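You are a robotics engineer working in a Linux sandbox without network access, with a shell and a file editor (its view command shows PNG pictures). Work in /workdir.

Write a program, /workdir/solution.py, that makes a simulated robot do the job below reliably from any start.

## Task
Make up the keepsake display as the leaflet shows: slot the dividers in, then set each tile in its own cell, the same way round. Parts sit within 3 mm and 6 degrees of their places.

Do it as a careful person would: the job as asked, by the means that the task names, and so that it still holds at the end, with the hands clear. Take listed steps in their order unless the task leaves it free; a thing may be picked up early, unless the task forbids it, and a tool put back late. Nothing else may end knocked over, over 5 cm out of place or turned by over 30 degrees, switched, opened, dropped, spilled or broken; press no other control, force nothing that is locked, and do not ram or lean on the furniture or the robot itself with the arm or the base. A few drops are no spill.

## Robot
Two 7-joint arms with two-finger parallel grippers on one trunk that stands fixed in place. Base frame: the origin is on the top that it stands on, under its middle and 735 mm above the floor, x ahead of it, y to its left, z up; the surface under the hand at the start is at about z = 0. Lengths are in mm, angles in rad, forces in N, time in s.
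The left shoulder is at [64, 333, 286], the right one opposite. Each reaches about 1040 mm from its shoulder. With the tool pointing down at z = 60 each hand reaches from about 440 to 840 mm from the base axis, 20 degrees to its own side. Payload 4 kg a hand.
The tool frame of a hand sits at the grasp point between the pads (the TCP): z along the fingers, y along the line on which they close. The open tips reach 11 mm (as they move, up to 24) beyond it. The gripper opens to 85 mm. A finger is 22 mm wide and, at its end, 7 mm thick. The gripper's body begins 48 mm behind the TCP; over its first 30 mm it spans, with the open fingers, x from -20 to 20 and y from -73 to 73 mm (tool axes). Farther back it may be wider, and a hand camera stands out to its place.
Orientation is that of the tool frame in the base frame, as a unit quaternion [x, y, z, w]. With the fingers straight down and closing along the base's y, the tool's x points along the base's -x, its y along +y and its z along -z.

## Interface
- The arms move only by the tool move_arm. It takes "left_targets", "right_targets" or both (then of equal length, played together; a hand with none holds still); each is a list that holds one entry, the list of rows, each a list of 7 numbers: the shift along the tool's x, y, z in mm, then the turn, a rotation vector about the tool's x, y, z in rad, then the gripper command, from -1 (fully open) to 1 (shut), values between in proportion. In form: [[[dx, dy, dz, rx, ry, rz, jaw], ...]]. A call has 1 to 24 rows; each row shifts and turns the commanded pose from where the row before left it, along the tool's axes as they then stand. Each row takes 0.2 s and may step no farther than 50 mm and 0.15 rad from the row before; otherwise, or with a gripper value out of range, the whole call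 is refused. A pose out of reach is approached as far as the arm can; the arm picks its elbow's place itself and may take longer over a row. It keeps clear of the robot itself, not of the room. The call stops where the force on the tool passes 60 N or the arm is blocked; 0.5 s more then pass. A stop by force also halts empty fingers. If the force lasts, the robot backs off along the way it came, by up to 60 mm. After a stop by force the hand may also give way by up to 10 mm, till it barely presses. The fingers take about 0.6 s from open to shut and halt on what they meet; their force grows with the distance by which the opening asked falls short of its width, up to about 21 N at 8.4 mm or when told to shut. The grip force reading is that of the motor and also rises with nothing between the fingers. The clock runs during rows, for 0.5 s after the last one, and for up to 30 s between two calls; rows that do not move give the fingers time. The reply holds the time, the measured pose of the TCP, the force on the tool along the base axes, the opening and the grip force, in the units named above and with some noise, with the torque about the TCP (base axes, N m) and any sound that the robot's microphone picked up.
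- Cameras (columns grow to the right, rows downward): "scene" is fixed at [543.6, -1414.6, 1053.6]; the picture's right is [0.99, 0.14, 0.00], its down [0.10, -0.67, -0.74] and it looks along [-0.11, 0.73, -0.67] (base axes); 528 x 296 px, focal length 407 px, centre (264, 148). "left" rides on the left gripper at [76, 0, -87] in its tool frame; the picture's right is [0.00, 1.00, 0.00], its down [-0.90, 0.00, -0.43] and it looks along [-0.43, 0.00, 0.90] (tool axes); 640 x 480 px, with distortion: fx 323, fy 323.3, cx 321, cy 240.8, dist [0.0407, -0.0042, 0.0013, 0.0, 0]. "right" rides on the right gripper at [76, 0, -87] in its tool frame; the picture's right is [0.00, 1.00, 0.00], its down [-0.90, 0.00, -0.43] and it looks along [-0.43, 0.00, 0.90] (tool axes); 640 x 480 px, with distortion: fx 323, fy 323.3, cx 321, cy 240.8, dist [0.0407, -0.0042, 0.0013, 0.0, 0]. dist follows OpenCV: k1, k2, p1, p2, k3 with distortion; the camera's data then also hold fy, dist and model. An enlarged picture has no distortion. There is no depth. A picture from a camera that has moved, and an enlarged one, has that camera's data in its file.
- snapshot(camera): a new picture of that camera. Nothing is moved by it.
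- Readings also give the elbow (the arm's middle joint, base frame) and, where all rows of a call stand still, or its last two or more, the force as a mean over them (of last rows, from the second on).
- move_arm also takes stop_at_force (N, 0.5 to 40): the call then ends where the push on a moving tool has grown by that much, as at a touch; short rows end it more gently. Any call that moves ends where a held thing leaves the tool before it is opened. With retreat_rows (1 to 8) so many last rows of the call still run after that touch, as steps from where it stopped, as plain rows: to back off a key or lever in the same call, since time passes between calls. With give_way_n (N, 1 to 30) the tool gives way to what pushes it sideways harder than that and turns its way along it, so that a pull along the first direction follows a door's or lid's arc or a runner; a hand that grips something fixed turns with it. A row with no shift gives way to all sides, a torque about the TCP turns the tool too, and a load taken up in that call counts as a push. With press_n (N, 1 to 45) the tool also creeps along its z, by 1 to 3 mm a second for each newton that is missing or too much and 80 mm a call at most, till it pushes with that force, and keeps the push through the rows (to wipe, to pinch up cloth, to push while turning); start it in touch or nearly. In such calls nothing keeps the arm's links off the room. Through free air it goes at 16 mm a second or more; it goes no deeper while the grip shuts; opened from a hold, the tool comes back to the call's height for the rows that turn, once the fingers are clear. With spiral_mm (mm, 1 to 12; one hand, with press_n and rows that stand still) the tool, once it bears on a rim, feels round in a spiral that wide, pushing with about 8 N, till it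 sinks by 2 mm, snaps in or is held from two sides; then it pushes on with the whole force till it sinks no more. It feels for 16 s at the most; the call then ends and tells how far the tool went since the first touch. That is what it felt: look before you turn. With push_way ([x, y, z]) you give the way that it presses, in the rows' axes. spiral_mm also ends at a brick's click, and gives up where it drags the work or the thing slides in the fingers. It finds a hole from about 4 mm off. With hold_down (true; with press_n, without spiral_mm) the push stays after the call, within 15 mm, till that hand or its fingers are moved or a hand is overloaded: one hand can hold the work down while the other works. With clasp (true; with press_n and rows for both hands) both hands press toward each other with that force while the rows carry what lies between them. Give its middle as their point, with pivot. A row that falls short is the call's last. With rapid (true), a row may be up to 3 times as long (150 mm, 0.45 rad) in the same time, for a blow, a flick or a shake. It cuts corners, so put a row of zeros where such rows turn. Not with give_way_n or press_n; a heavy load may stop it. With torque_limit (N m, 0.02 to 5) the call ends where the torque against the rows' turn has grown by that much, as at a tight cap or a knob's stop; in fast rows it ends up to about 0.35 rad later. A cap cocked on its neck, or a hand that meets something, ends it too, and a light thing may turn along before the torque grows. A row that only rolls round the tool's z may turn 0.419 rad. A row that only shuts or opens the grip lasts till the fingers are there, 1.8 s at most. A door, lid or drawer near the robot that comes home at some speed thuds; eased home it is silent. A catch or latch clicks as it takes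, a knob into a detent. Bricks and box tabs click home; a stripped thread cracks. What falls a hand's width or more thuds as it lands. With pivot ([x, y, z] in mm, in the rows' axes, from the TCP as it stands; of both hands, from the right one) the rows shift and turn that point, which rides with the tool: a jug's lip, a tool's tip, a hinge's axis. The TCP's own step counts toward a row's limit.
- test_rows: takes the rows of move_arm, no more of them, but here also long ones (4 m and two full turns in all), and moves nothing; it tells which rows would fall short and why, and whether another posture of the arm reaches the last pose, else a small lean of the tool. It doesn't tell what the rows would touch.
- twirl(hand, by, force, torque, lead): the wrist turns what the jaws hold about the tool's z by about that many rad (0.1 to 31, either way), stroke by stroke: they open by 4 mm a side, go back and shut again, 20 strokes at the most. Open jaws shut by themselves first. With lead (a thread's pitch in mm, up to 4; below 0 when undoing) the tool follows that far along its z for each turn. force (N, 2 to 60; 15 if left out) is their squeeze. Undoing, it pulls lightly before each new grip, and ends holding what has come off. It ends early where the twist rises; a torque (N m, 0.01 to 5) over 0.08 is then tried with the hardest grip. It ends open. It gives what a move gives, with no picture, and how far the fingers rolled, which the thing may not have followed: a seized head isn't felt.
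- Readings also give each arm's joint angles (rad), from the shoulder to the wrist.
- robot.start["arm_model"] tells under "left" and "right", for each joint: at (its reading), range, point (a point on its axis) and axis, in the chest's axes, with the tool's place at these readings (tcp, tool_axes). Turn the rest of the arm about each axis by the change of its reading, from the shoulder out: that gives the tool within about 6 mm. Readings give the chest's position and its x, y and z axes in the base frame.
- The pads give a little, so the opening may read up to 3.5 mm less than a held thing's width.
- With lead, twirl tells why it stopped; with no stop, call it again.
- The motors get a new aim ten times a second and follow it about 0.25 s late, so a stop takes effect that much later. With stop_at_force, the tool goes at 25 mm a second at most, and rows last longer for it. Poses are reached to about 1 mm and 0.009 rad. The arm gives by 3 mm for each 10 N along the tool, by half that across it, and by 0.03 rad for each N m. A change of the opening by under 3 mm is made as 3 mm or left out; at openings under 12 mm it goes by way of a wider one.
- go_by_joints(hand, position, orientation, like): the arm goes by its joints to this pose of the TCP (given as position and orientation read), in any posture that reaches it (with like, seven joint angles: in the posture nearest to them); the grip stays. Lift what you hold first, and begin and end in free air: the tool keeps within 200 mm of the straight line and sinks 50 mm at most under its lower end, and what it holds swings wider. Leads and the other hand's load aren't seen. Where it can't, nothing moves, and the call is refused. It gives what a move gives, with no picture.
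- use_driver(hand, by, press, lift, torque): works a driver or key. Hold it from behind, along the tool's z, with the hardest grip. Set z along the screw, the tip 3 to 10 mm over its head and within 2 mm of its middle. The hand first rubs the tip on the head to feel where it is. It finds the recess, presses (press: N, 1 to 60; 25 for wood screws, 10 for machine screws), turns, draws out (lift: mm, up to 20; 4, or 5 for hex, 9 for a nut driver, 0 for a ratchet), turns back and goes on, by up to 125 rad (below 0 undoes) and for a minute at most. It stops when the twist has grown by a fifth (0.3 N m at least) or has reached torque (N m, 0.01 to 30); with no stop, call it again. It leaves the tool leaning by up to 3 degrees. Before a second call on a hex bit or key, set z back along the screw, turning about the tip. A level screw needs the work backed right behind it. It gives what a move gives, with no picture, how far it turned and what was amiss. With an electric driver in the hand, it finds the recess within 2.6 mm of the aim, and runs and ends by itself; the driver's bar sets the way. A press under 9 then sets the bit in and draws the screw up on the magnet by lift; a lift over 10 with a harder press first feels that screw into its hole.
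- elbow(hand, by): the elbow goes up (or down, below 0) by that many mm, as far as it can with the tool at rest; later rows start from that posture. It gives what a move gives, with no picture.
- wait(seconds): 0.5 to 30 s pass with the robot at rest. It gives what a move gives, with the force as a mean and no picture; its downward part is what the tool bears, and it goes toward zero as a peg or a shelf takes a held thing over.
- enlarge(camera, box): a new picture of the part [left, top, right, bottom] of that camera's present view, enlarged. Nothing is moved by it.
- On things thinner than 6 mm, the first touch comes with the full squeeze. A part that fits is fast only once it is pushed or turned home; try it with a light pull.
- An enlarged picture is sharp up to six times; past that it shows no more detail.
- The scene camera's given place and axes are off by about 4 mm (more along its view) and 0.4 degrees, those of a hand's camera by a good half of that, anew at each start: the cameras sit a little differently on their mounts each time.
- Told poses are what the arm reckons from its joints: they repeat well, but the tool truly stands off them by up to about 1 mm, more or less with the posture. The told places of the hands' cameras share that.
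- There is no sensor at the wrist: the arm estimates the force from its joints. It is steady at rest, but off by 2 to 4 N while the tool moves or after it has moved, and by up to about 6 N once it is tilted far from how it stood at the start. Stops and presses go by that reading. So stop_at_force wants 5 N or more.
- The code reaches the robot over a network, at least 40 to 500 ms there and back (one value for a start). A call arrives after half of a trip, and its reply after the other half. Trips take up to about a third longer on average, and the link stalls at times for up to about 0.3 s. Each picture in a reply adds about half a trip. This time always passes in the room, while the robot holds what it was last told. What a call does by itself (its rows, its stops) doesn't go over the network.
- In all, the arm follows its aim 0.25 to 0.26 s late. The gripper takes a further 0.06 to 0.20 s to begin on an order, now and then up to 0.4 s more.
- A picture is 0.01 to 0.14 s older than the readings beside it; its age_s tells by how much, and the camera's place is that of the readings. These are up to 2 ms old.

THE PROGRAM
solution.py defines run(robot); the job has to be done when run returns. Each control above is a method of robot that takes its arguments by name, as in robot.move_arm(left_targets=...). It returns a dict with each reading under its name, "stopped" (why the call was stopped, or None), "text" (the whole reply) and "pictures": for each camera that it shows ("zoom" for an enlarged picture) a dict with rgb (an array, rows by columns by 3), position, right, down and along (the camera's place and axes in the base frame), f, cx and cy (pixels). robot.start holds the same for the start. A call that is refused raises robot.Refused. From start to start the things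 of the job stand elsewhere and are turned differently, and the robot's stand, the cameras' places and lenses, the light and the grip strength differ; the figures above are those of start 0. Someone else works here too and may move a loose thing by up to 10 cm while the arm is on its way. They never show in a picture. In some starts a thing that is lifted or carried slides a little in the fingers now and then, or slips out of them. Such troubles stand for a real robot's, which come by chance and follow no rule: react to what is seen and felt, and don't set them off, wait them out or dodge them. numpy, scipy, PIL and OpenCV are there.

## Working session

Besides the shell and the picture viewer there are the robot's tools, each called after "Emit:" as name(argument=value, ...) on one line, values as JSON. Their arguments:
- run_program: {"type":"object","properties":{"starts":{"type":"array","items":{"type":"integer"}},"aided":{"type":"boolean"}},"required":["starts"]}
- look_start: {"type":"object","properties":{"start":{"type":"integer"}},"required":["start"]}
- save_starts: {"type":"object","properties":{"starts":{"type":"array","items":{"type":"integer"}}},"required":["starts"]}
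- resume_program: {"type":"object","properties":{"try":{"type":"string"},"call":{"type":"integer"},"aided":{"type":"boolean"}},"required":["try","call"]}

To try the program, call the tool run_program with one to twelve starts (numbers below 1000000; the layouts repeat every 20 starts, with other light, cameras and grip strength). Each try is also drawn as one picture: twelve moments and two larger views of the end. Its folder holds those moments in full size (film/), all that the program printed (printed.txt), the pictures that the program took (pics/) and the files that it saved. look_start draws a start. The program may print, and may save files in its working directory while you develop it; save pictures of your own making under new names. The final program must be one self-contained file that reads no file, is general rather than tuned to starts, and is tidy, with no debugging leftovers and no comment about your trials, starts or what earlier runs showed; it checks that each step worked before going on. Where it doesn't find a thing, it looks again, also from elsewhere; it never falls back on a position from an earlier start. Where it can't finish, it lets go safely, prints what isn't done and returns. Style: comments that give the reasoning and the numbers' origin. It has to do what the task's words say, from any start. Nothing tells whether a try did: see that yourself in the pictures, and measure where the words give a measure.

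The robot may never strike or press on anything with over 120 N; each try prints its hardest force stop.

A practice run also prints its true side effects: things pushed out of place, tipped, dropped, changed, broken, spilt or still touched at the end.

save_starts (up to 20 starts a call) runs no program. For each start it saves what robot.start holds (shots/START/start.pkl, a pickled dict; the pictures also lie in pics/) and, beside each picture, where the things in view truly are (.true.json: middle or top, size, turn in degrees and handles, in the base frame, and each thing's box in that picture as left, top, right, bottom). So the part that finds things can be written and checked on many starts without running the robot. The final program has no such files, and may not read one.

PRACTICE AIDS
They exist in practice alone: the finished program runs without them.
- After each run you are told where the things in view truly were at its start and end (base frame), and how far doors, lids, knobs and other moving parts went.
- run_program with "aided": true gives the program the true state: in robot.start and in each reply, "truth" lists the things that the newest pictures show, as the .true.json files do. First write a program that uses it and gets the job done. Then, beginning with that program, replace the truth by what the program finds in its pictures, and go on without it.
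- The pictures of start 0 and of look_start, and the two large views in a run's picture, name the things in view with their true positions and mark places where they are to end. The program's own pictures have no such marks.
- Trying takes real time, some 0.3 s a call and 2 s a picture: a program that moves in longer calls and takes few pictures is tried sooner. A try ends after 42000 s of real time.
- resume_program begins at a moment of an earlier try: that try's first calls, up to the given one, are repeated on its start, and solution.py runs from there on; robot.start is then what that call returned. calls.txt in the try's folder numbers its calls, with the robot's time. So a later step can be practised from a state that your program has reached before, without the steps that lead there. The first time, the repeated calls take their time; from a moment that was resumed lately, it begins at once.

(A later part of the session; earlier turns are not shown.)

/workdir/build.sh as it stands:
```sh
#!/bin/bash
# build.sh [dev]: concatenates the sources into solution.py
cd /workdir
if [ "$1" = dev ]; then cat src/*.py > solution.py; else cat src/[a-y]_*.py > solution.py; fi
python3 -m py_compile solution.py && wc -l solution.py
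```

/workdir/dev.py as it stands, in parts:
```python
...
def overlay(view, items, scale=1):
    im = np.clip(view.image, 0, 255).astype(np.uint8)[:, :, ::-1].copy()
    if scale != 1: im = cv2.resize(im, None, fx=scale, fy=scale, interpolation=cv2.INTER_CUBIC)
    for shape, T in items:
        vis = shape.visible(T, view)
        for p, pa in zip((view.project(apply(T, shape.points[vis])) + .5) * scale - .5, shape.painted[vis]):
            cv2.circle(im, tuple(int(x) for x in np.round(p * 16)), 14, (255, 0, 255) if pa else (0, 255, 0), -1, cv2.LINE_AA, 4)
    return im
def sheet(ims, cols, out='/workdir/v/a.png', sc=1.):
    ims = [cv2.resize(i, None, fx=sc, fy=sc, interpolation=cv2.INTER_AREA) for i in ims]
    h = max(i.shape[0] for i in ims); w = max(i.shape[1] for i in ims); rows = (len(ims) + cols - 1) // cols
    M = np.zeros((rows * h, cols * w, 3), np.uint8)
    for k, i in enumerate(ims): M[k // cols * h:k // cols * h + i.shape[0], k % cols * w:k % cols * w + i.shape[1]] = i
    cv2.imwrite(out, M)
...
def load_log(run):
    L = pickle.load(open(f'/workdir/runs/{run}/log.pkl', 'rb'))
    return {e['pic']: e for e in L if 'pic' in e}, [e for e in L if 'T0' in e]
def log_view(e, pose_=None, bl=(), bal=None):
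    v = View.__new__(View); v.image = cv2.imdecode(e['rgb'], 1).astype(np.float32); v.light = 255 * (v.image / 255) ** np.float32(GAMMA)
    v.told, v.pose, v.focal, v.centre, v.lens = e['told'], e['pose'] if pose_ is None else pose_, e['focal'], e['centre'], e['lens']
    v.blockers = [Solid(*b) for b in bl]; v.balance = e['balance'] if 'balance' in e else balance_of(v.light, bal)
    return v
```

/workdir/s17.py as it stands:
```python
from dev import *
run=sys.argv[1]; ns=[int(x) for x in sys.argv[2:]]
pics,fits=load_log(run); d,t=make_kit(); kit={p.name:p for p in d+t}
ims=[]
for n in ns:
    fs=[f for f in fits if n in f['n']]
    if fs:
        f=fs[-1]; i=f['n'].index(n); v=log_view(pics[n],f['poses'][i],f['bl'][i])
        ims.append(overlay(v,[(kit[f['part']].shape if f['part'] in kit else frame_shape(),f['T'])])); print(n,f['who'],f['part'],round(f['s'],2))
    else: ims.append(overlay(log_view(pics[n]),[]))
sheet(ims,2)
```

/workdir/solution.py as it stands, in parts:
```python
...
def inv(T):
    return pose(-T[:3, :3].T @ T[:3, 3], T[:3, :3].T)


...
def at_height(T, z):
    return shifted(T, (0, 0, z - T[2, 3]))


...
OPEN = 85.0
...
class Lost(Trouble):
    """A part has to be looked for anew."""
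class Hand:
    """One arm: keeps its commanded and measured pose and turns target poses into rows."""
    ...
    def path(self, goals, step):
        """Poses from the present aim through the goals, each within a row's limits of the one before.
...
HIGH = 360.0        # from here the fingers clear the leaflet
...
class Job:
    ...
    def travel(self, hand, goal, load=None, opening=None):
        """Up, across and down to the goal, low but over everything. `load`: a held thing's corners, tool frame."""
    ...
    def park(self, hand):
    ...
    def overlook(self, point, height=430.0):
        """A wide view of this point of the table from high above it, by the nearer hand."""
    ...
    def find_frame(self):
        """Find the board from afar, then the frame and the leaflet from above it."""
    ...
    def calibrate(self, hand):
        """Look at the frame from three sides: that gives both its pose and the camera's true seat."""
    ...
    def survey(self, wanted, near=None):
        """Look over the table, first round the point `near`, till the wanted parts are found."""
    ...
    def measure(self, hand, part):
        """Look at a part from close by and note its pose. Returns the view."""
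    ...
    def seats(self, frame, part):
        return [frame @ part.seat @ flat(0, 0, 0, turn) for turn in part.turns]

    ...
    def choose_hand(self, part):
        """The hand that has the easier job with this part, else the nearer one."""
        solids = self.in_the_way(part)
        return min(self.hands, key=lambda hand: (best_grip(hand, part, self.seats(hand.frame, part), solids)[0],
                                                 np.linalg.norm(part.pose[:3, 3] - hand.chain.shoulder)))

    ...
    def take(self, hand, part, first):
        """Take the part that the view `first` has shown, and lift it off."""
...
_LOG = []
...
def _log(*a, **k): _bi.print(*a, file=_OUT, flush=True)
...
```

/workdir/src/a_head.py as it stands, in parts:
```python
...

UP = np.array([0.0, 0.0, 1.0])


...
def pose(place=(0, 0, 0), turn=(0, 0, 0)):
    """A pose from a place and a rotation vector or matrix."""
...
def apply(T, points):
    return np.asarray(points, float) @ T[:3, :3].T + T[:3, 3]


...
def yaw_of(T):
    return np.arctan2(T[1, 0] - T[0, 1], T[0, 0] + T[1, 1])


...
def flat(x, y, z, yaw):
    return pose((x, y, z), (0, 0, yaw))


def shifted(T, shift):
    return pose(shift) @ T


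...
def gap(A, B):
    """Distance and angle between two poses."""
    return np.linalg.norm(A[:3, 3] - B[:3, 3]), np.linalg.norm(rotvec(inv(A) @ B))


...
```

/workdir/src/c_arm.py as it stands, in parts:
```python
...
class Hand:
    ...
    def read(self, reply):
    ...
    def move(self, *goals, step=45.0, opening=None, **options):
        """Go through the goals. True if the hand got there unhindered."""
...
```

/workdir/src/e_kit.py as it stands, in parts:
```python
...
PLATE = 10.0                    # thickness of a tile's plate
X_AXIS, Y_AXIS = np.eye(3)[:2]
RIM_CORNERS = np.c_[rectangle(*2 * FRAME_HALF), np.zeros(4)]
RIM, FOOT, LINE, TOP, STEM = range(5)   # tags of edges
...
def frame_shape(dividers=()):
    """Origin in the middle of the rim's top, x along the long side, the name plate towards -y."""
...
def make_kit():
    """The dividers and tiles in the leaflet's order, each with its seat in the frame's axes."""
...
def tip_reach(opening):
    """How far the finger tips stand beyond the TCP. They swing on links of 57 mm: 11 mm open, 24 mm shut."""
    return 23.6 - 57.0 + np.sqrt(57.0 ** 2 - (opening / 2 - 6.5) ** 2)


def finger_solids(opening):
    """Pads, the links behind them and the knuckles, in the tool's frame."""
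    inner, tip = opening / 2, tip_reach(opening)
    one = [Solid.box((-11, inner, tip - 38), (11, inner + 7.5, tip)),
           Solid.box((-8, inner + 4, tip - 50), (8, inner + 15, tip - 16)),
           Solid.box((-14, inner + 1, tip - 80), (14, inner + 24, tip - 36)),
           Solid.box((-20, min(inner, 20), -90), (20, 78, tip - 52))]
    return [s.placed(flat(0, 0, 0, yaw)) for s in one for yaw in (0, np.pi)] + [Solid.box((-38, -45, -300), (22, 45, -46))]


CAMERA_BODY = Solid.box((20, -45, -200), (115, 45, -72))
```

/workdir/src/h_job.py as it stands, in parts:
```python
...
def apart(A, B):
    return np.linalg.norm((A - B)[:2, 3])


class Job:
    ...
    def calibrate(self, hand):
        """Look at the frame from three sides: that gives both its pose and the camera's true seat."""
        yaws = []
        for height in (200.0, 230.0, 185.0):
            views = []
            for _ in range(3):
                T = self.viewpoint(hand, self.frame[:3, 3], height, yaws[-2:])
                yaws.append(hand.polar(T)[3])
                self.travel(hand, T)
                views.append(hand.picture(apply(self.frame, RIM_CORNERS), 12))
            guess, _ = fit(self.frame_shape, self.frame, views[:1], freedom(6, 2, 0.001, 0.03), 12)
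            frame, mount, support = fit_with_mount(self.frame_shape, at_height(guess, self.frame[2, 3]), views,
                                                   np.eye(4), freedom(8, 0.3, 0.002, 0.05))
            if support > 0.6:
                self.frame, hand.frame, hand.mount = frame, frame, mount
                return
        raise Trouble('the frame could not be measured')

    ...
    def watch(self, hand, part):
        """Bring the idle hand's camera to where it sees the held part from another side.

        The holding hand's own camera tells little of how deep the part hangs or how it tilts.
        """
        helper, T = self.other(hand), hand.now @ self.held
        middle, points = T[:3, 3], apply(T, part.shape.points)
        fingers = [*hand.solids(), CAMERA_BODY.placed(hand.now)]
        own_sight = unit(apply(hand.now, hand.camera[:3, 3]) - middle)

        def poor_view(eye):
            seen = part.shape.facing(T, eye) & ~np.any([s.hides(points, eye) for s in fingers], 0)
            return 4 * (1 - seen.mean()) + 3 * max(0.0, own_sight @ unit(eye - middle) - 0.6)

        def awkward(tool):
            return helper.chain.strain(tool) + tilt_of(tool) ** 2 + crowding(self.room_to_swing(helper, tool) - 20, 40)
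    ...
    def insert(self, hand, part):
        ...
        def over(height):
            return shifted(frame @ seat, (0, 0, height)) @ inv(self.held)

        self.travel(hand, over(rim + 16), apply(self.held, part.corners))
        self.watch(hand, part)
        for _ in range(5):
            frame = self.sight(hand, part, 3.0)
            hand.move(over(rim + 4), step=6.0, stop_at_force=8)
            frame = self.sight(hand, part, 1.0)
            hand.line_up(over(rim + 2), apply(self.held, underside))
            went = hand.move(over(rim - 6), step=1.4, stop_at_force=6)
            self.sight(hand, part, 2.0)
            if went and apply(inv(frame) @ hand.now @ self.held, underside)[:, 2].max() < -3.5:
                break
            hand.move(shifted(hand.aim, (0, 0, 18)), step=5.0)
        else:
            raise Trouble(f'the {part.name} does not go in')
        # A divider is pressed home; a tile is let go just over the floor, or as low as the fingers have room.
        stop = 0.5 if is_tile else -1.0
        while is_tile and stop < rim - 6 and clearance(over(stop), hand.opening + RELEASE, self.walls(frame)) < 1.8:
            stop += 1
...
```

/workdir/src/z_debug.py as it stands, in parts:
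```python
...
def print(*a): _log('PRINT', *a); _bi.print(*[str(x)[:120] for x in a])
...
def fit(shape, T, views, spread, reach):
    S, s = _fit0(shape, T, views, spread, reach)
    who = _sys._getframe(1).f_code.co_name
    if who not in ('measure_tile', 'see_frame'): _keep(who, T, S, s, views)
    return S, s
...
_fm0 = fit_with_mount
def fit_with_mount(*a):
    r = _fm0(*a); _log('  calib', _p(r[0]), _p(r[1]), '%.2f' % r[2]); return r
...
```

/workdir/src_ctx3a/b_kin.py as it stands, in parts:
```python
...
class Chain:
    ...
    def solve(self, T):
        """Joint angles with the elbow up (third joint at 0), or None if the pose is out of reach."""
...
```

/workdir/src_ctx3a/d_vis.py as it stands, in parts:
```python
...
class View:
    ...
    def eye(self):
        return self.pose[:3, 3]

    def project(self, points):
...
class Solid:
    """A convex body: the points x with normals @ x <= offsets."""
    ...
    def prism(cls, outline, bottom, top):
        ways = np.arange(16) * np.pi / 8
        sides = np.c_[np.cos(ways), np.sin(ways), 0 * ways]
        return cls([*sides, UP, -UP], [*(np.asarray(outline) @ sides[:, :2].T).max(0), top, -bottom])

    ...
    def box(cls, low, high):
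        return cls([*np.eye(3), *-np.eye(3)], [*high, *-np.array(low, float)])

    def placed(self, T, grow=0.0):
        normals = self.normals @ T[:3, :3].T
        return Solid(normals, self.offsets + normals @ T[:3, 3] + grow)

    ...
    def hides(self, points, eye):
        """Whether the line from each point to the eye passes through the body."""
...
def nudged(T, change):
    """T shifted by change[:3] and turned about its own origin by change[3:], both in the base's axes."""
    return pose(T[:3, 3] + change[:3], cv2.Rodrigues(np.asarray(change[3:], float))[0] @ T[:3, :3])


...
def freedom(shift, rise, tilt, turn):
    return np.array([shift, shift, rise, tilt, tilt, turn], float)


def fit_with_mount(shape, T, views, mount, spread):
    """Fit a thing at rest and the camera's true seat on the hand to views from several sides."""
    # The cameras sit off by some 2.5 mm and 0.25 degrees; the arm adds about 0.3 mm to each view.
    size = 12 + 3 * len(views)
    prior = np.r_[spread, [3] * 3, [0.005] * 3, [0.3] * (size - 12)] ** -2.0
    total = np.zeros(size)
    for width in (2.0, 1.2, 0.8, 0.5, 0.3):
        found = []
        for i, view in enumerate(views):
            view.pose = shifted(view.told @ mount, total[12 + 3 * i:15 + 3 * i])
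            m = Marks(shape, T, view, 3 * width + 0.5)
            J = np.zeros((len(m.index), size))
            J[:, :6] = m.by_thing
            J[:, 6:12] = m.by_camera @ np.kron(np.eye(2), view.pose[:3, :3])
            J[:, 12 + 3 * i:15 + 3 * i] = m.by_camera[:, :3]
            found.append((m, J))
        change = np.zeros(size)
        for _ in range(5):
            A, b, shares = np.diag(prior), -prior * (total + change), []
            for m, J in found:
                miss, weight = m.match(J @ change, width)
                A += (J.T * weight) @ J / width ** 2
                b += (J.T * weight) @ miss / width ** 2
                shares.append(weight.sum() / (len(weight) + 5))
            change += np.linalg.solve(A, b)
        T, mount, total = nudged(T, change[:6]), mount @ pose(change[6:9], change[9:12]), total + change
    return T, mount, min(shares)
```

View /workdir/v/a.png

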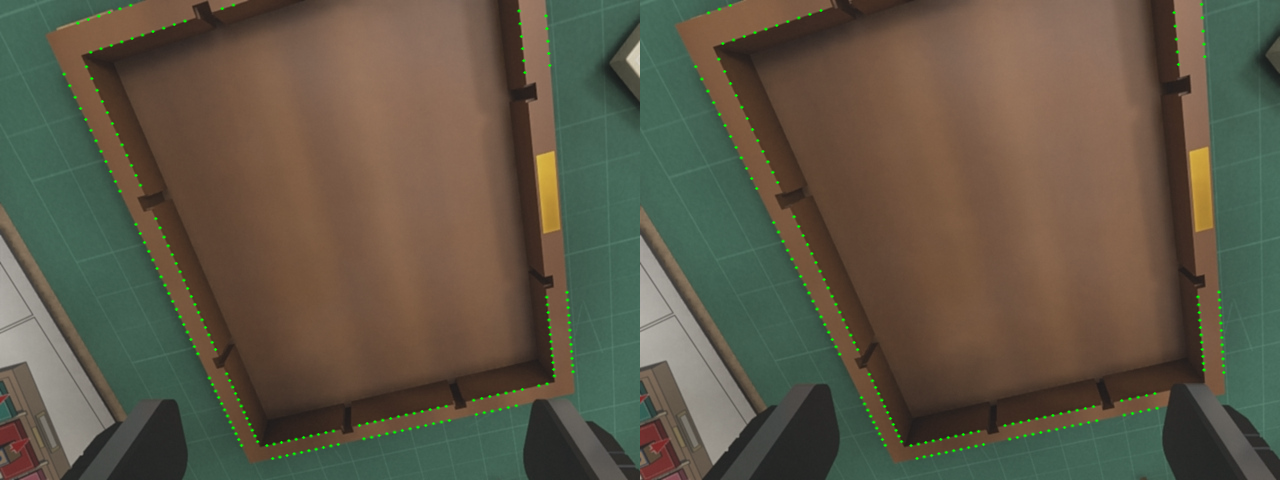

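```bash
cd /workdir && python3 - <<'EOF'
p='src/h_job.py'; s=open(p).read()
old=s[s.index("            guess, _ = fit(self.frame_shape, self.frame, views[:1]"):s.index("            if support > 0.6:\n                self.frame, hand.frame")]
new='''            frame, mount, support = fit_with_mount(self.frame_shape, self.frame, views)
'''
s=s.replace(old,new).replace("            if support > 0.6:\n                self.frame, hand.frame","            if support > 0.7:\n                self.frame, hand.frame"); open(p,'w').write(s)
p='src/d_vis.py'; s=open(p).read()
old=s[s.index("def fit_with_mount("):s.index("    total = np.zeros(size)\n")]
new='''def fit_from_afar(shape, T, view):
    """The pose of a level thing, from a guess that may be further off than its edges lie apart."""
    best = (T, 0.0)
    for shift in sorted(itertools.product(range(-10, 11, 5), range(-10, 11, 5), (-6, 0, 6)), key=np.linalg.norm):
        if best[1] < 0.8:
            best = max(best, fit(shape, shifted(T, shift), [view], freedom(3, 3, 0.001, 0.03), 7), key=lambda f: f[1])
    return best[0]


def fit_with_mount(shape, T, views):
    """Fit a level thing at T's height and the camera's true seat on the hand to views from several sides."""
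    # A camera that sits off shows the thing off by as much the other way: that gives a first guess at both.
    seen = [fit_from_afar(shape, T, view) for view in views]
    x, y, *seat = np.linalg.lstsq(np.vstack([np.c_[X_AXIS, Y_AXIS, -view.told[:3, :3]] for view in views]),
                                  np.ravel([S[:3, 3] - T[2, 3] * UP for S in seen]), rcond=None)[0]
    T, mount = flat(x, y, T[2, 3], yaw_of(seen[0])), pose(seat)
    # The cameras sit off by a few mm and 0.25 degrees; the arm adds about 0.3 mm to each view.
    size = 12 + 3 * len(views)
    prior = np.r_[freedom(8, 0.3, 0.002, 0.05), [3] * 3, [0.005] * 3, [0.3] * (size - 12)] ** -2.0
'''
s=s.replace(old,new); open(p,'w').write(s)
p='src/e_kit.py'; s=open(p).read(); s=s.replace("X_AXIS, Y_AXIS = np.eye(3)[:2]\n",""); open(p,'w').write(s)
p='src/a_head.py'; s=open(p).read(); s=s.replace("UP = np.array([0.0, 0.0, 1.0])\n","X_AXIS, Y_AXIS, UP = np.eye(3)\n"); open(p,'w').write(s)
p='src/z_debug.py'; s=open(p).read(); s=s.replace("('measure_tile', 'see_frame')","('measure_tile', 'see_frame', 'fit_from_afar')"); open(p,'w').write(s)
EOF
cat > s19.py <<'EOF'
from dev import *
import os
sh=frame_shape(); rng=np.random.default_rng(1)
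for run in sorted(os.listdir('runs')):
    if run[:3] not in ('013','014'): continue
    pics,fits=load_log(run); out=[]; t0=time.time()
    for f in fits:
        if f['who']=='calibrate':
            vs=[]
            for n in range(f['n'][0],f['n'][0]+3):
                v=log_view(pics[n],pics[n]['told']); v.blockers=[x.placed(pics[n]['tool'],1.2) for x in finger_solids(85)]; vs.append(v)
            T,m,s=fit_with_mount(sh,nudged(f['T0'],rng.uniform(-1,1,6)*(5,5,0,0,0,.03)),vs)
            out.append('%.2f %s %.1f'%(s,(T[:2,3]-(385,-301)).round(1),m[2,3]))
    print(run[9:],' | '.join(out),'%.0fs'%(time.time()-t0))
EOF
python3 s19.py; awk '/== rose/,/== toy/' runs/014_start116/log.txt | grep -v "  frame" | cut -c1-160 | head -60
```

```text
1 0.90 [0.2 0.8] -0.6 | 0.89 [0.3 0.5] 0.1 0s
10 0.89 [-0.8  0. ] 1.3 | 0.90 [-0.2  0.6] 1.6 0s
3 0.90 [ 0.2 -0.5] -1.0 | 0.90 [0.5 0.8] -0.2 0s
6 0.89 [0.2 0.4] -2.9 | 0.90 [0.8 0.9] -1.5 0s
100 0.89 [-0.   0.2] -3.7 | 0.89 [0.4 0.2] 6.5 | 0.89 [0.3 0.5] 6.7 1s
104 0.90 [-0.6  0.5] 1.3 | 0.90 [0.1 0.4] 2.3 0s
105 0.89 [1.  0.5] -0.3 | 0.90 [0.5 1. ] -2.3 1s
107 0.90 [0.2 0.6] 2.4 | 0.89 [0.1 1.1] -2.2 0s
108 0.91 [-0.3  0.5] 1.8 | 0.89 [1.2 0.7] 1.3 0s
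109 0.89 [-0.2  0.4] 3.0 | 0.89 [0.2 0.3] 0.4 0s
111 0.89 [0.5 0.8] 2.7 | 0.90 [0.6 0.5] 0.1 1s
112 0.89 [0.2 0.2] 4.0 | 0.89 [0.6 0.4] 1.6 0s
113 0.90 [-0.1  0.8] -1.4 | 0.89 [0.2 0. ] 2.7 0s
114 0.85 [0.6 0.3] -2.2 | 0.89 [0.6 0.4] 9.3 | 0.88 [0.6 0.4] 9.3 | 0.90 [0.6 0.5] 9.1 2s
115 0.89 [0.4 0.4] 1.9 | 0.90 [0.2 0.5] -4.2 0s
116 0.90 [-0.1  0.5] 4.3 | 0.89 [1.2 0.7] -2.2 0s
== rose real 638
    mv r 1 [ 432.9 -348.6  160.5] e [-0.28 -0.41  0.5 ] 3.4 F [-0.2 -1.2  0.3] op 85.1 0.0   
    swing r True [ 433.18 -348.19  160.  ] [ 0.02 -0.41  0.2 ] tilt 0 
    mv r 17 [ 733.1 -537.9  103.4] e [-0.38 -0.3  -0.55] 4.5 F [-1.2  0.2  0. ] op 85.1 0.1   
   fit measure_tile [126] [0.91 0.3  1.13] [17.55 -2.69 13.9 ] 0.83
    at [ 753.64 -536.32   17.13] [17.98  4.41 58.52]
    way grey 0.022
    mv r 16 [ 753.3 -531.8   91.4] e [ 0.1  -0.5   0.33] 8.5 F [-2.2 -0.2 -0.4] op 85.1 0.1   
   fit take [127] [ 0.37 -0.45  0.08] [-0.68  0.79  0.02] 0.81
    way grey 0.030
    mv r 2 [ 753.1 -532.    91.2] e [-0.1  -0.7   0.13] 5.4 F [-2.2 -0.1 -0.5] op 40.3 0.0   
    mv r 3 [ 754.3 -534.4   69.2] e [-0.45 -0.38  0.55] 1.9 F [-2.9 -0.8  0.2] op 40.3 0.1   
    mv r 8 [ 755.8 -537.4   47.6] e [-0.28 -0.22  0.68] 1.9 F [-2.2 -0.8  0.4] op 40.3 0.1 {'stop_at_force': 8}  
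    mv r 4 [ 755.7 -537.2   47.5] e [-0.38 -0.02  0.58] 1.9 F [-1.9 -0.9  0.6] op 23.2 11.9   
    mv r 3 [ 755.8 -537.2   63.7] e [-0.28 -0.02  0.78] 4.4 F [-0.7 -1.9 -1.3] op 23.2 11.3   
    mv r 17 [ 306.2 -289.7   93.7] e [-0.83 -0.56  0.52] 4.7 F [-3.5  0.7  1.1] op 23.2 11.1   
   fit sight [128, 129] [ 0.32 -0.26  0.82] [-3.35  0.78 -0.38] 0.68
    mv r 3 [ 305.1 -291.    81.3] e [-0.2  -0.97  0.29] 4.8 F [-2.9  0.4  0.3] op 23.2 11.2 {'stop_at_force': 8}  
   fit sight [130, 131] [-0.24  0.05  0.15] [-0.11  0.05  0.03] 0.67
    mv r 1 [ 305.2 -291.2   79. ] e [-0.23 -0.93  0.2 ] 2.9 F [-3.4  1.5  0.2] op 23.2 11.9   
    mv r 2 [ 305.2 -291.2   78.9] e [-0.23 -0.93  0.1 ] 2.9 F [-2.6  0.6  0.3] op 23.2 11.6   
    mv r 2 [ 305.1 -289.9   78.9] e [-0.33  0.37  0.1 ] 2.9 F [-1.7  1.2 -0.2] op 23.2 11.6   
    mv r 6 [ 305.4 -290.7   71.7] e [-0.03 -0.43  0.9 ] 2.9 F [-0.4 -0.2  1.2] op 23.2 12.0 {'stop_at_force': 6}  
   fit sight [132, 133] [-0.1  -0.54  1.34] [-3.89 -1.16  1.06] 0.73
    mv r 4 [ 305.7 -289.9   89.3] e [0.27 0.37 0.5 ] 3.6 F [-1.2  1.1  0.4] op 23.2 11.2   
   fit sight [134, 135] [-0.3   0.16 -1.65] [ 4.36  2.44 -2.25] 0.62
    mv r 2 [ 305.4 -288.8   81.6] e [-0.1   0.64  0.35] 4.3 F [-1.5  1.1  0.2] op 23.2 11.3 {'stop_at_force': 8}  
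   fit sight [136, 137] [0.15 0.03 0.68] [-0.57 -0.81  0.94] 0.67
    mv r 1 [ 305.6 -289.9   79.6] e [0.02 0.2  0.94] 0.7 F [-2.2  0.3  0.1] op 23.2 11.1   
    mv r 6 [ 305.4 -290.1   72. ] e [-0.18  0.    1.34] 0.7 F [-1.7  0.7 -0.2] op 23.2 11.6 {'stop_at_force': 6}  
   fit sight [138, 139] [0.34 0.02 0.87] [-4.93 -1.39  1.24] 0.71
    mv r 4 [ 305.1 -289.7   89.5] e [-0.48  0.4   0.84] 3.3 F [-3.   0.5  0.7] op 23.2 11.5   
   fit sight [140, 141] [-0.56  0.23 -1.18] [ 5.69  2.26 -2.04] 0.63
    mv r 2 [ 305.3 -288.8   81.4] e [-0.59  0.61  0.52] 5.8 F [-3.5  0.9  0.5] op 23.2 11.5 {'stop_at_force': 8}  
   fit sight [142, 143] [-0.06 -0.11  0.27] [-1.   -0.47  0.56] 0.67
    mv r 1 [ 305.5 -289.2   79.6] e [-0.26  0.67  1.  ] 2.7 F [-3.4 -0.1  2. ] op 23.2 11.7   
    mv r 2 [ 305.4 -289.9   79.6] e [-0.36 -0.03  1.  ] 2.7 F [-3.2 -0.3  0.5] op 23.2 11.5   
    mv r 6 [ 305.6 -290.    71.7] e [-0.16 -0.13  1.1 ] 4.3 F [-2.6 -2.4  1.1] op 23.2 11.3 {'stop_at_force': 6}  
   fit sight [144, 145] [ 0.16 -0.12  1.19] [-3.95 -1.35  1.17] 0.74
    mv r 4 [ 305.3 -289.4   89.7] e [-0.46  0.47  1.1 ] 2.0 F [-2.1 -0.4  0.4] op 23.2 10.9   
   fit sight [146, 147] [-0.21  0.03 -1.7 ] [ 4.47  2.79 -2.63] 0.61
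    mv r 2 [ 305.4 -288.6   82.5] e [0.05 0.77 1.35] 2.6 F [-0.5  0.4  0.8] op 23.2 11.6 {'stop_at_force': 8}  
   fit sight [148, 149] [-0.22 -0.09  0.21] [-0.51 -1.29  1.22] 0.66
    mv r 1 [ 306.2 -289.1   79.9] e [0.33 0.84 0.96] 5.6 F [-1.8  1.4  0.8] op 23.2 11.5   
    mv r 2 [ 305.8 -289.8   79.9] e [-0.07  0.14  0.96] 5.6 F [-1.8  0.6 -0.3] op 23.2 11.1   
    mv r 6 [ 305.5 -289.7   72.6] e [-0.37  0.24  1.66] 5.6 F [-1.1  0.9  1.7] op 23.2 11.4 {'stop_at_force': 6}  
   fit sight [150, 151] [0.02 0.41 1.04] [-3.13 -1.19  1.05] 0.70
    mv r 4 [ 305.5 -289.8   91. ] e [-0.37  0.14  2.06] 4.8 F [-2.6 -0.4  0.5] op 23.2 11.5   
   fit sight [152, 153] [-0.1  -0.03 -1.5 ] [ 3.68  2.85 -2.49] 0.60
    mv r 2 [ 305.  -289.    82.8] e [-0.36  0.31  1.41] 4.2 F [-1.9  0.6 -0.2] op 23.2 11.2 {'stop_at_force': 8}  
   fit sight [154, 155] [-0.21  0.09  0.68] [-0.39 -0.55  0.7 ] 0.63
    mv r 1 [ 304.9 -289.5   79.9] e [-0.47  0.36  1.09] 5.2 F [-2.4  1.9  1.1] op 23.2 11.3   
    mv r 2 [ 305.5 -289.5   80.8] e [0.13 0.36 1.99] 4.9 F [-1.5  1.   1.7] op 23.2 11.1   
    mv r 6 [ 305.3 -289.6   72.6] e [-0.07  0.26  1.79] 4.9 F [-2.   0.   1.7] op 23.2 11.3 {'stop_at_force': 6}  
   fit sight [156, 157] [ 0.2  -0.34  0.78] [-3.11 -1.72  1.57] 0.70
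    mv r 4 [ 305.8 -289.7   91.1] e [0.43 0.16 2.29] 5.7 F [-1.2 -0.6  0.3] op 23.2 11.4   
PRINT Trying again: the rose does not go in.
    mv r 8 [ 448.  -469.    73.8] e [0.4  0.01 1.83] 5.5 F [-2.8  0.4  1.4] op 23.2 11.3   
    mv r 16 [ 447.4 -468.7   49.9] e [-0.2   0.31 15.64] 3.8 F [-0.8  1.4  1.7] op 23.6 12.5 {'stop_at_force': 6} stopped in row 13 (right hand): the force on t
    mv r 2 [ 447.7 -468.6   50.2] e [0.1  0.41 0.23] 3.6 F [-0.9  1.5  1.8] op 30.8 0.1   
```

```bash
cd /workdir && python3 s17.py 014_start116 136 137 138 139
```

```text
136 sight rose 0.67
137 sight rose 0.67
138 sight rose 0.71
139 sight rose 0.71
```

View /workdir/v/a.png

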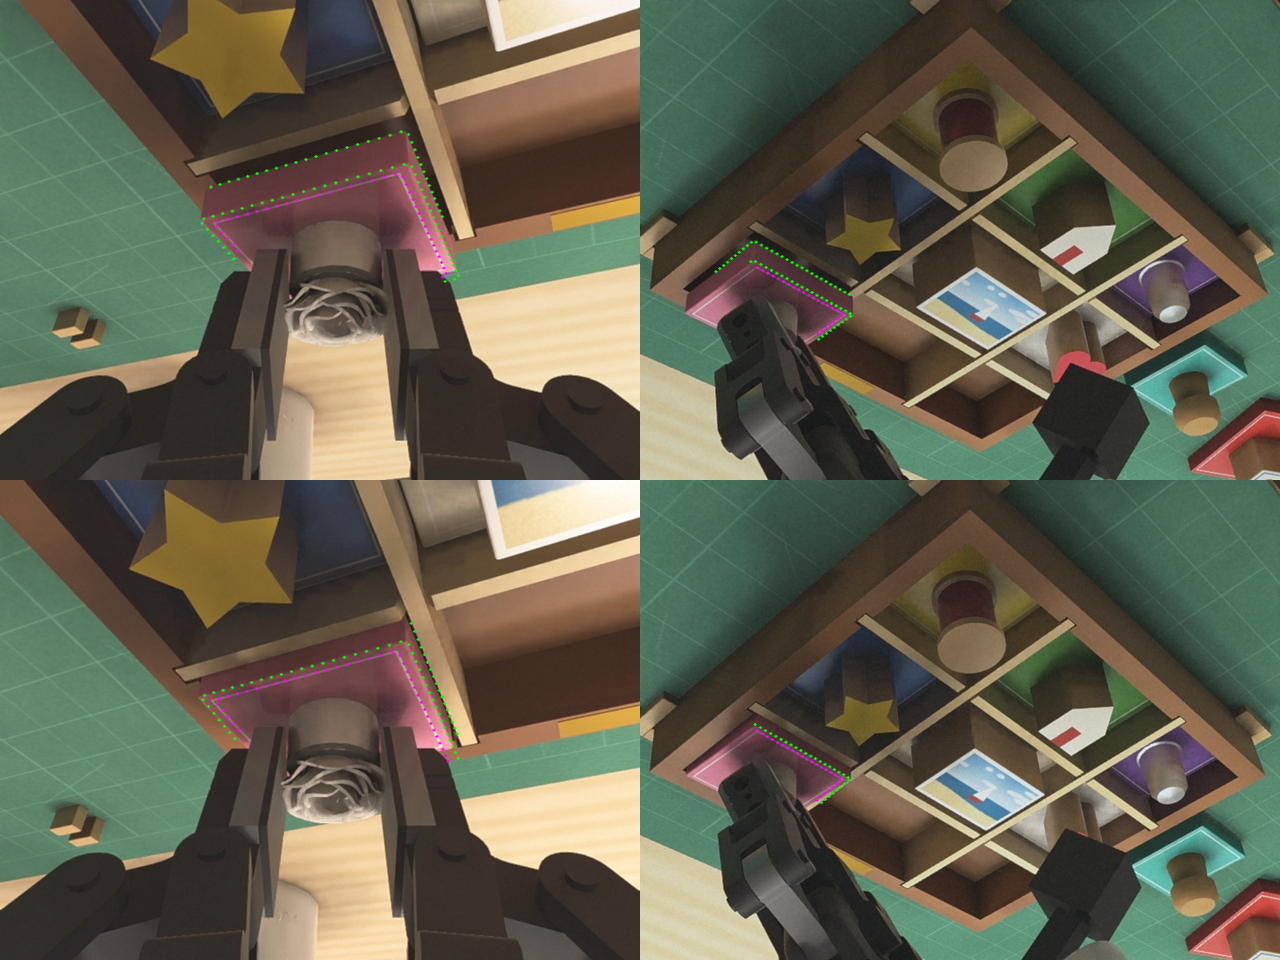

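```bash
cd /workdir && cat > s21.py <<'EOF'
from dev import *
import os
d,t=make_kit(); kit={p.name:p for p in d+t}; res={}
for run in sorted(os.listdir('runs')):
    if run[:3] not in sys.argv[1:]: continue
    pics,fits=load_log(run)
    ss=[f for f in fits if f['who'] in ('sight','insert')]
    for f,g in zip(ss,ss[1:]):
        if f['who']=='sight' and g['who']=='insert':
            p=kit[f['part']]; u=p.corners[p.corners[:,2]==-p.depth]
            res.setdefault(p.name,[]).append((apply(f['T'],u)[:,2].max()-38,f['s'],np.degrees(gap(f['T'],f['T0'])[1]),g['s']))
for k,v in res.items():
    v=np.array(v); print('%-14s'%k,'z %.1f..%.1f'%(v[:,0].min(),v[:,0].max()),'sup %.2f..%.2f'%(v[:,1].min(),v[:,1].max()),'turn max %.1f'%v[:,2].max(),'final sup %.2f'%v[:,3].min())
EOF
python3 s21.py 013 014
cat > s22.py <<'EOF'
from dev import *
run=sys.argv[1]; pics,fits=load_log(run); ims=[]
for n in map(int,sys.argv[2:]):
    f=[f for f in fits if n in f['n']][-1]; own=pics[f['n'][0]]; v=log_view(pics[n],f['poses'][f['n'].index(n)])
    im=overlay(v,[])
    for k,s in enumerate(finger_solids(own['opening'])+[CAMERA_BODY]):
        A,b=s.normals,s.offsets; lo,hi=-b[3:],b[:3]
        c=np.array([np.linalg.solve(A[[i,j,l]],b[[i,j,l]]) for i in (0,3) for j in (1,4) for l in (2,5)])
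        px=v.project(apply(own['tool'],c)); h=cv2.convexHull(px.astype(np.float32)).astype(np.int32)
        cv2.polylines(im,[h],True,[(0,255,0),(0,255,255),(255,255,0),(0,0,255),(255,0,255)][min(k//2,4)],1,cv2.LINE_AA)
    ims.append(np.clip(255*(im/255.)**.7,0,255).astype(np.uint8))
sheet(ims,2)
EOF
python3 s22.py 014_start116 139 65 101 19
```

```text
long divider   z -6.2..-3.7 sup 0.80..0.89 turn max 0.8 final sup 0.75
short divider  z -6.7..-4.1 sup 0.75..0.86 turn max 0.6 final sup 0.72
cotton reel    z -6.7..-3.8 sup 0.68..0.76 turn max 3.2 final sup 0.72
house          z -7.2..-4.3 sup 0.70..0.79 turn max 0.5 final sup 0.65
thimble        z -6.8..-4.0 sup 0.60..0.80 turn max 1.7 final sup 0.60
star           z -7.9..-3.7 sup 0.66..0.78 turn max 1.4 final sup 0.70
photo          z -6.4..-3.7 sup 0.62..0.72 turn max 0.8 final sup 0.66
heart          z -6.6..-4.3 sup 0.63..0.82 turn max 1.6 final sup 0.73
rose           z -6.9..-3.7 sup 0.63..0.77 turn max 2.0 final sup 0.68
toy block      z -6.6..-4.6 sup 0.73..0.84 turn max 0.5 final sup 0.69
cork           z -6.7..-3.9 sup 0.64..0.77 turn max 1.1 final sup 0.56
```

View /workdir/v/a.png

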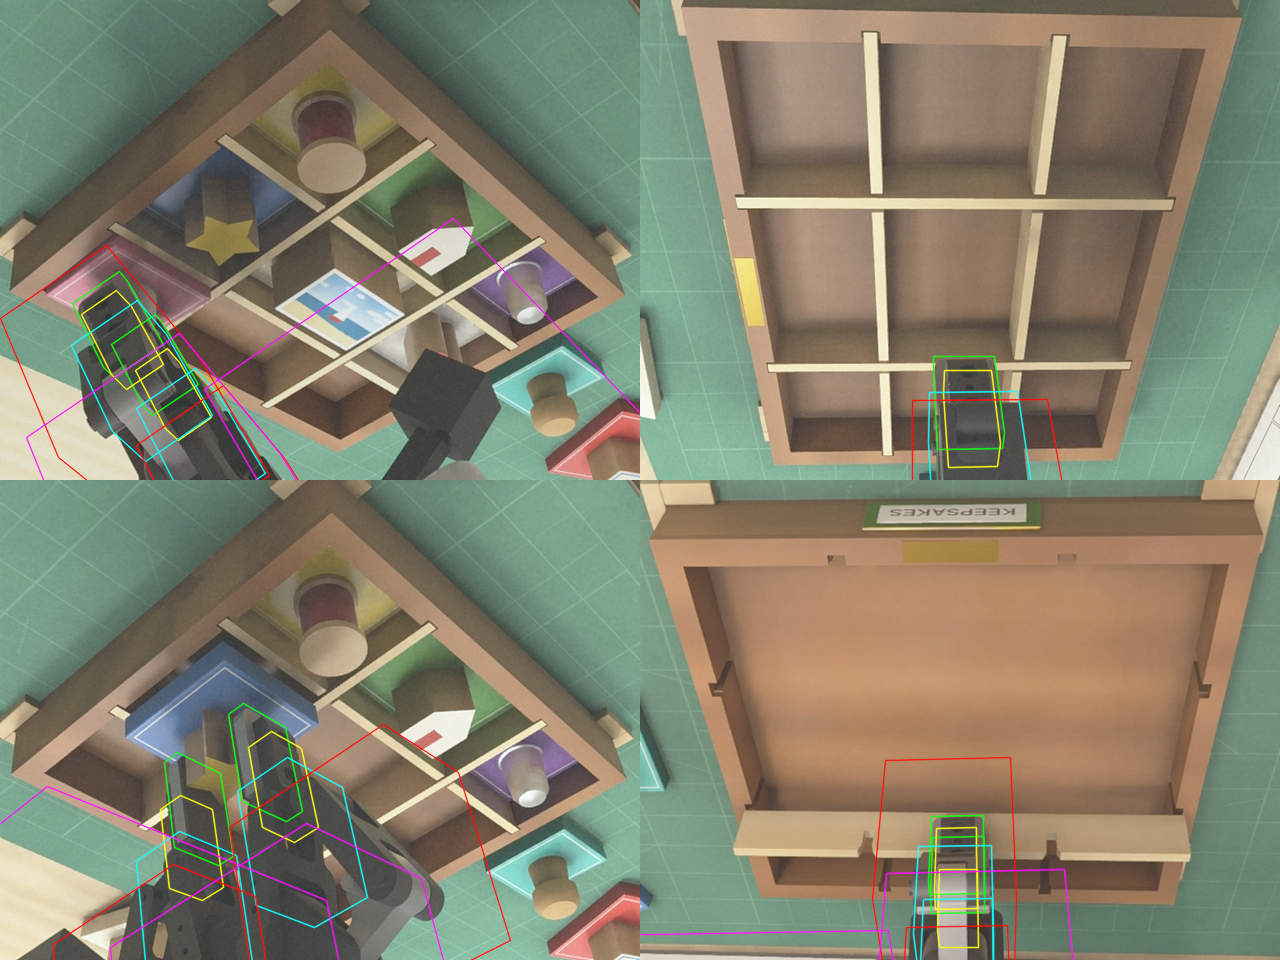

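```bash
cd /workdir && python3 - <<'EOF'
p='src/e_kit.py'; s=open(p).read()
old=s[s.index("def finger_solids(opening):"):]
new='''def finger_solids(opening):
    """Pads, the links behind them and the palm, in the tool's frame (outlines as the other hand's camera sees them)."""
    inner, tip = opening / 2, tip_reach(opening)
    knuckle = (63 + 0.15 * inner, -68 - 0.56 * inner)
    links = [([(inner, tip), (inner + 7.5, tip), (inner + 15, tip - 30), (inner, tip - 38)], 11),
             ([(inner + 3, tip - 36), (inner + 32, tip - 55), knuckle, (55, -100), (20, -100)], 14),
             ([(inner + 1, tip - 42), (inner + 15, tip - 42), (22, -90), (5, -90)], 20)]
    side_on = pose(turn=np.array([Y_AXIS, UP, X_AXIS]).T)
    return [Solid.box((-22, -40, -100), (22, 40, -70)), Solid.box((-45, -45, -300), (45, 45, -100)),
            *[Solid.prism(outline, -half, half).placed(flat(0, 0, 0, yaw) @ side_on)
              for outline, half in links for yaw in (0, np.pi)]]


CAMERA_BODY = Solid.box((-25, -25, -50), (25, 25, 2))       # in the camera's own frame
'''
s=s.replace(old,new); open(p,'w').write(s)
p='src/h_job.py'; s=open(p).read()
s=s.replace("CAMERA_BODY.placed(hand.now)","CAMERA_BODY.placed(hand.now @ hand.camera)")
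s=s.replace("went = hand.move(over(rim - 6), step=1.4, stop_at_force=6)","went = hand.move(over(rim - 7), step=1.4, stop_at_force=6)").replace("underside)[:, 2].max() < -3.5:","underside)[:, 2].max() < -2.5:")
open(p,'w').write(s)
EOF
cat > s22.py <<'EOF'
from dev import *
run=sys.argv[1]; pics,fits=load_log(run); ims=[]
for n in map(int,sys.argv[2:]):
    f=[f for f in fits if n in f['n']][-1]; own=pics[f['n'][0]]; v=log_view(pics[n],f['poses'][f['n'].index(n)])
    im=np.clip(255*(overlay(v,[])/255.)**.7,0,255).astype(np.uint8)
    y,x=np.mgrid[:480:2,:640:2]; P=apply(v.pose,np.dstack([(x-v.centre[0])/v.focal[0],(y-v.centre[1])/v.focal[1],1+0*x]).reshape(-1,3)*600)
    S=[s.placed(own['tool'],1.2) for s in finger_solids(own['opening'])]+([CAMERA_BODY.placed(own['told'])] if n!=f['n'][0] else [])
    m=np.any([s.hides(P,v.eye) for s in S],0).reshape(x.shape).astype(np.uint8)
    cs,_=cv2.findContours(m,cv2.RETR_LIST,cv2.CHAIN_APPROX_NONE); cv2.drawContours(im,[c*2 for c in cs],-1,(0,255,255),1)
    ims.append(im)
sheet(ims,3,sc=.66)
EOF
python3 s22.py 014_start116 139 65 101 19 138 126
```

```text
(no output)
```

View /workdir/v/a.png

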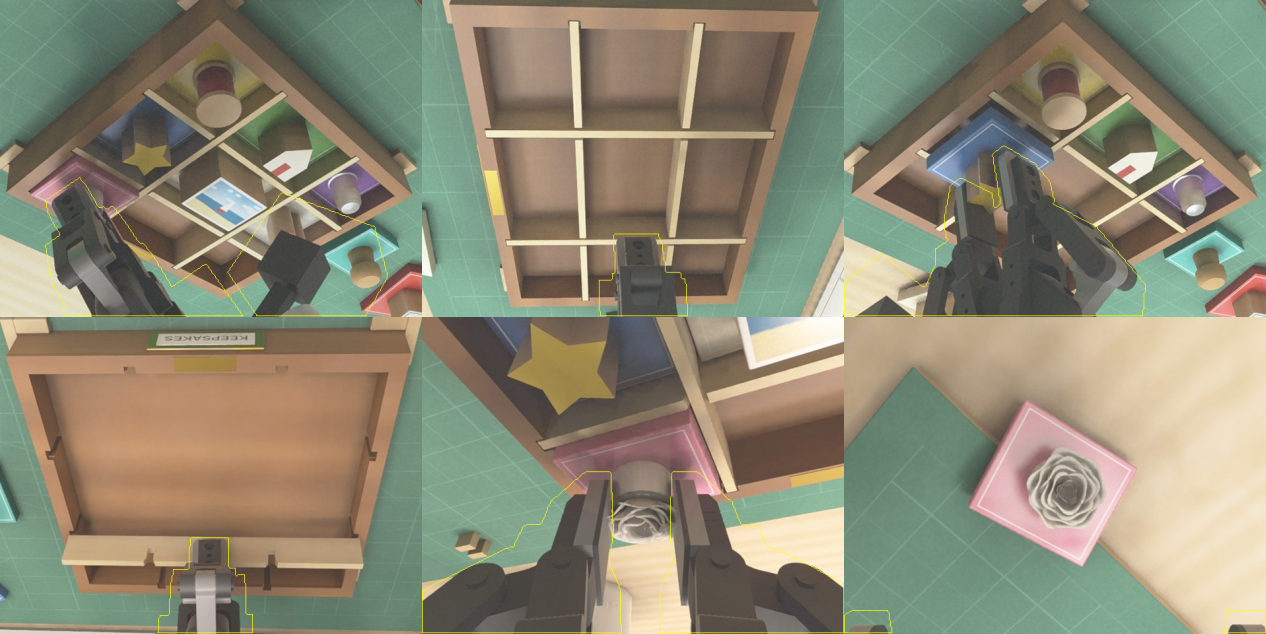

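```bash
cd /workdir && sed -i 's/Solid.box((-25, -25, -50), (25, 25, 2))       #/Solid.box((-19, -19, -36), (19, 19, 2))       #/' src/e_kit.py && rm -rf src_ctx4a && cp -r src src_ctx4a && mkdir -p exp && cat > exp/drop.py <<'EOF'


# ======== EXPERIMENT: let go of every part during its carry
_rng = np.random.default_rng(int(_time.time()))
_DROP = [None]
_send1 = Hand.send
def _send2(self, rows, **o):
    if _DROP[0] is not None:
        k = min(_DROP[0], len(rows) - 1); _DROP[0] = None
        rows = [list(r) for r in rows[:k + 3]]
        j = 1 - (self.opening + 14) / 42.5
        for r in rows[k:]: r[6] = j
        self.jaw = j; _send1(self, rows, **o); self.aim = self.now.copy()
        raise Lost('dropped')
    _send1(self, rows, **o)
Hand.send = _send2
def _insert(self, hand, part):
    strain, seat = min(((hand.chain.strain(hand.frame @ seat @ inv(self.held)), seat) for seat in self.seats(np.eye(4), part)), key=lambda option: option[0])
    goal = shifted(hand.frame @ seat, (0, 0, part.depth - seat[2, 3] + 16)) @ inv(self.held)
    way = hand.path([goal], 45.)
    _DROP[0] = int(_rng.integers(0, max(2, int(len(way) * .8))))
    _log('DROP', part.name, _DROP[0], len(way))
    self.travel(hand, goal, apply(self.held, part.corners))
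def _place2(self, part):
    _PART[0] = part.name
    try:
        if part.pose is None: return
        hand = self.choose_hand(part); view = self.measure(hand, part); self.take(hand, part, view); _insert(self, hand, part)
    except Trouble as t:
        _log('T', t)
    _DROP[0] = None; self.held = None; part.pose = None
    hand.move(at_height(hand.aim, 170), opening=OPEN)
def _work(self):
    for hand in self.hands: hand.move(at_height(hand.aim, HIGH))
    for hand in self.hands: self.park(hand)
    self.find_frame()
    for hand in self.hands:
        self.calibrate(hand); self.park(hand)
    self.survey(self.parts)
    for part in self.parts: _place2(self, part)
    truth = {}
    for place in ((0, 0), (-250, 0), (250, 0)):
        self.overlook(apply(self.frame, (*place, 0)))
        for side in ('left', 'right', 'scene'):
            for t in self.robot.snapshot(camera=side).get('truth', []): truth[t['name'], tuple(t['centre'])] = t
    _LOG.append(dict(truth=list(truth.values())))
    for part in self.parts: part.seated = True
Job.work = _work
EOF
./build.sh dev && cat exp/drop.py >> solution.py && python3 -m py_compile solution.py
```

```text
1699 solution.py
```

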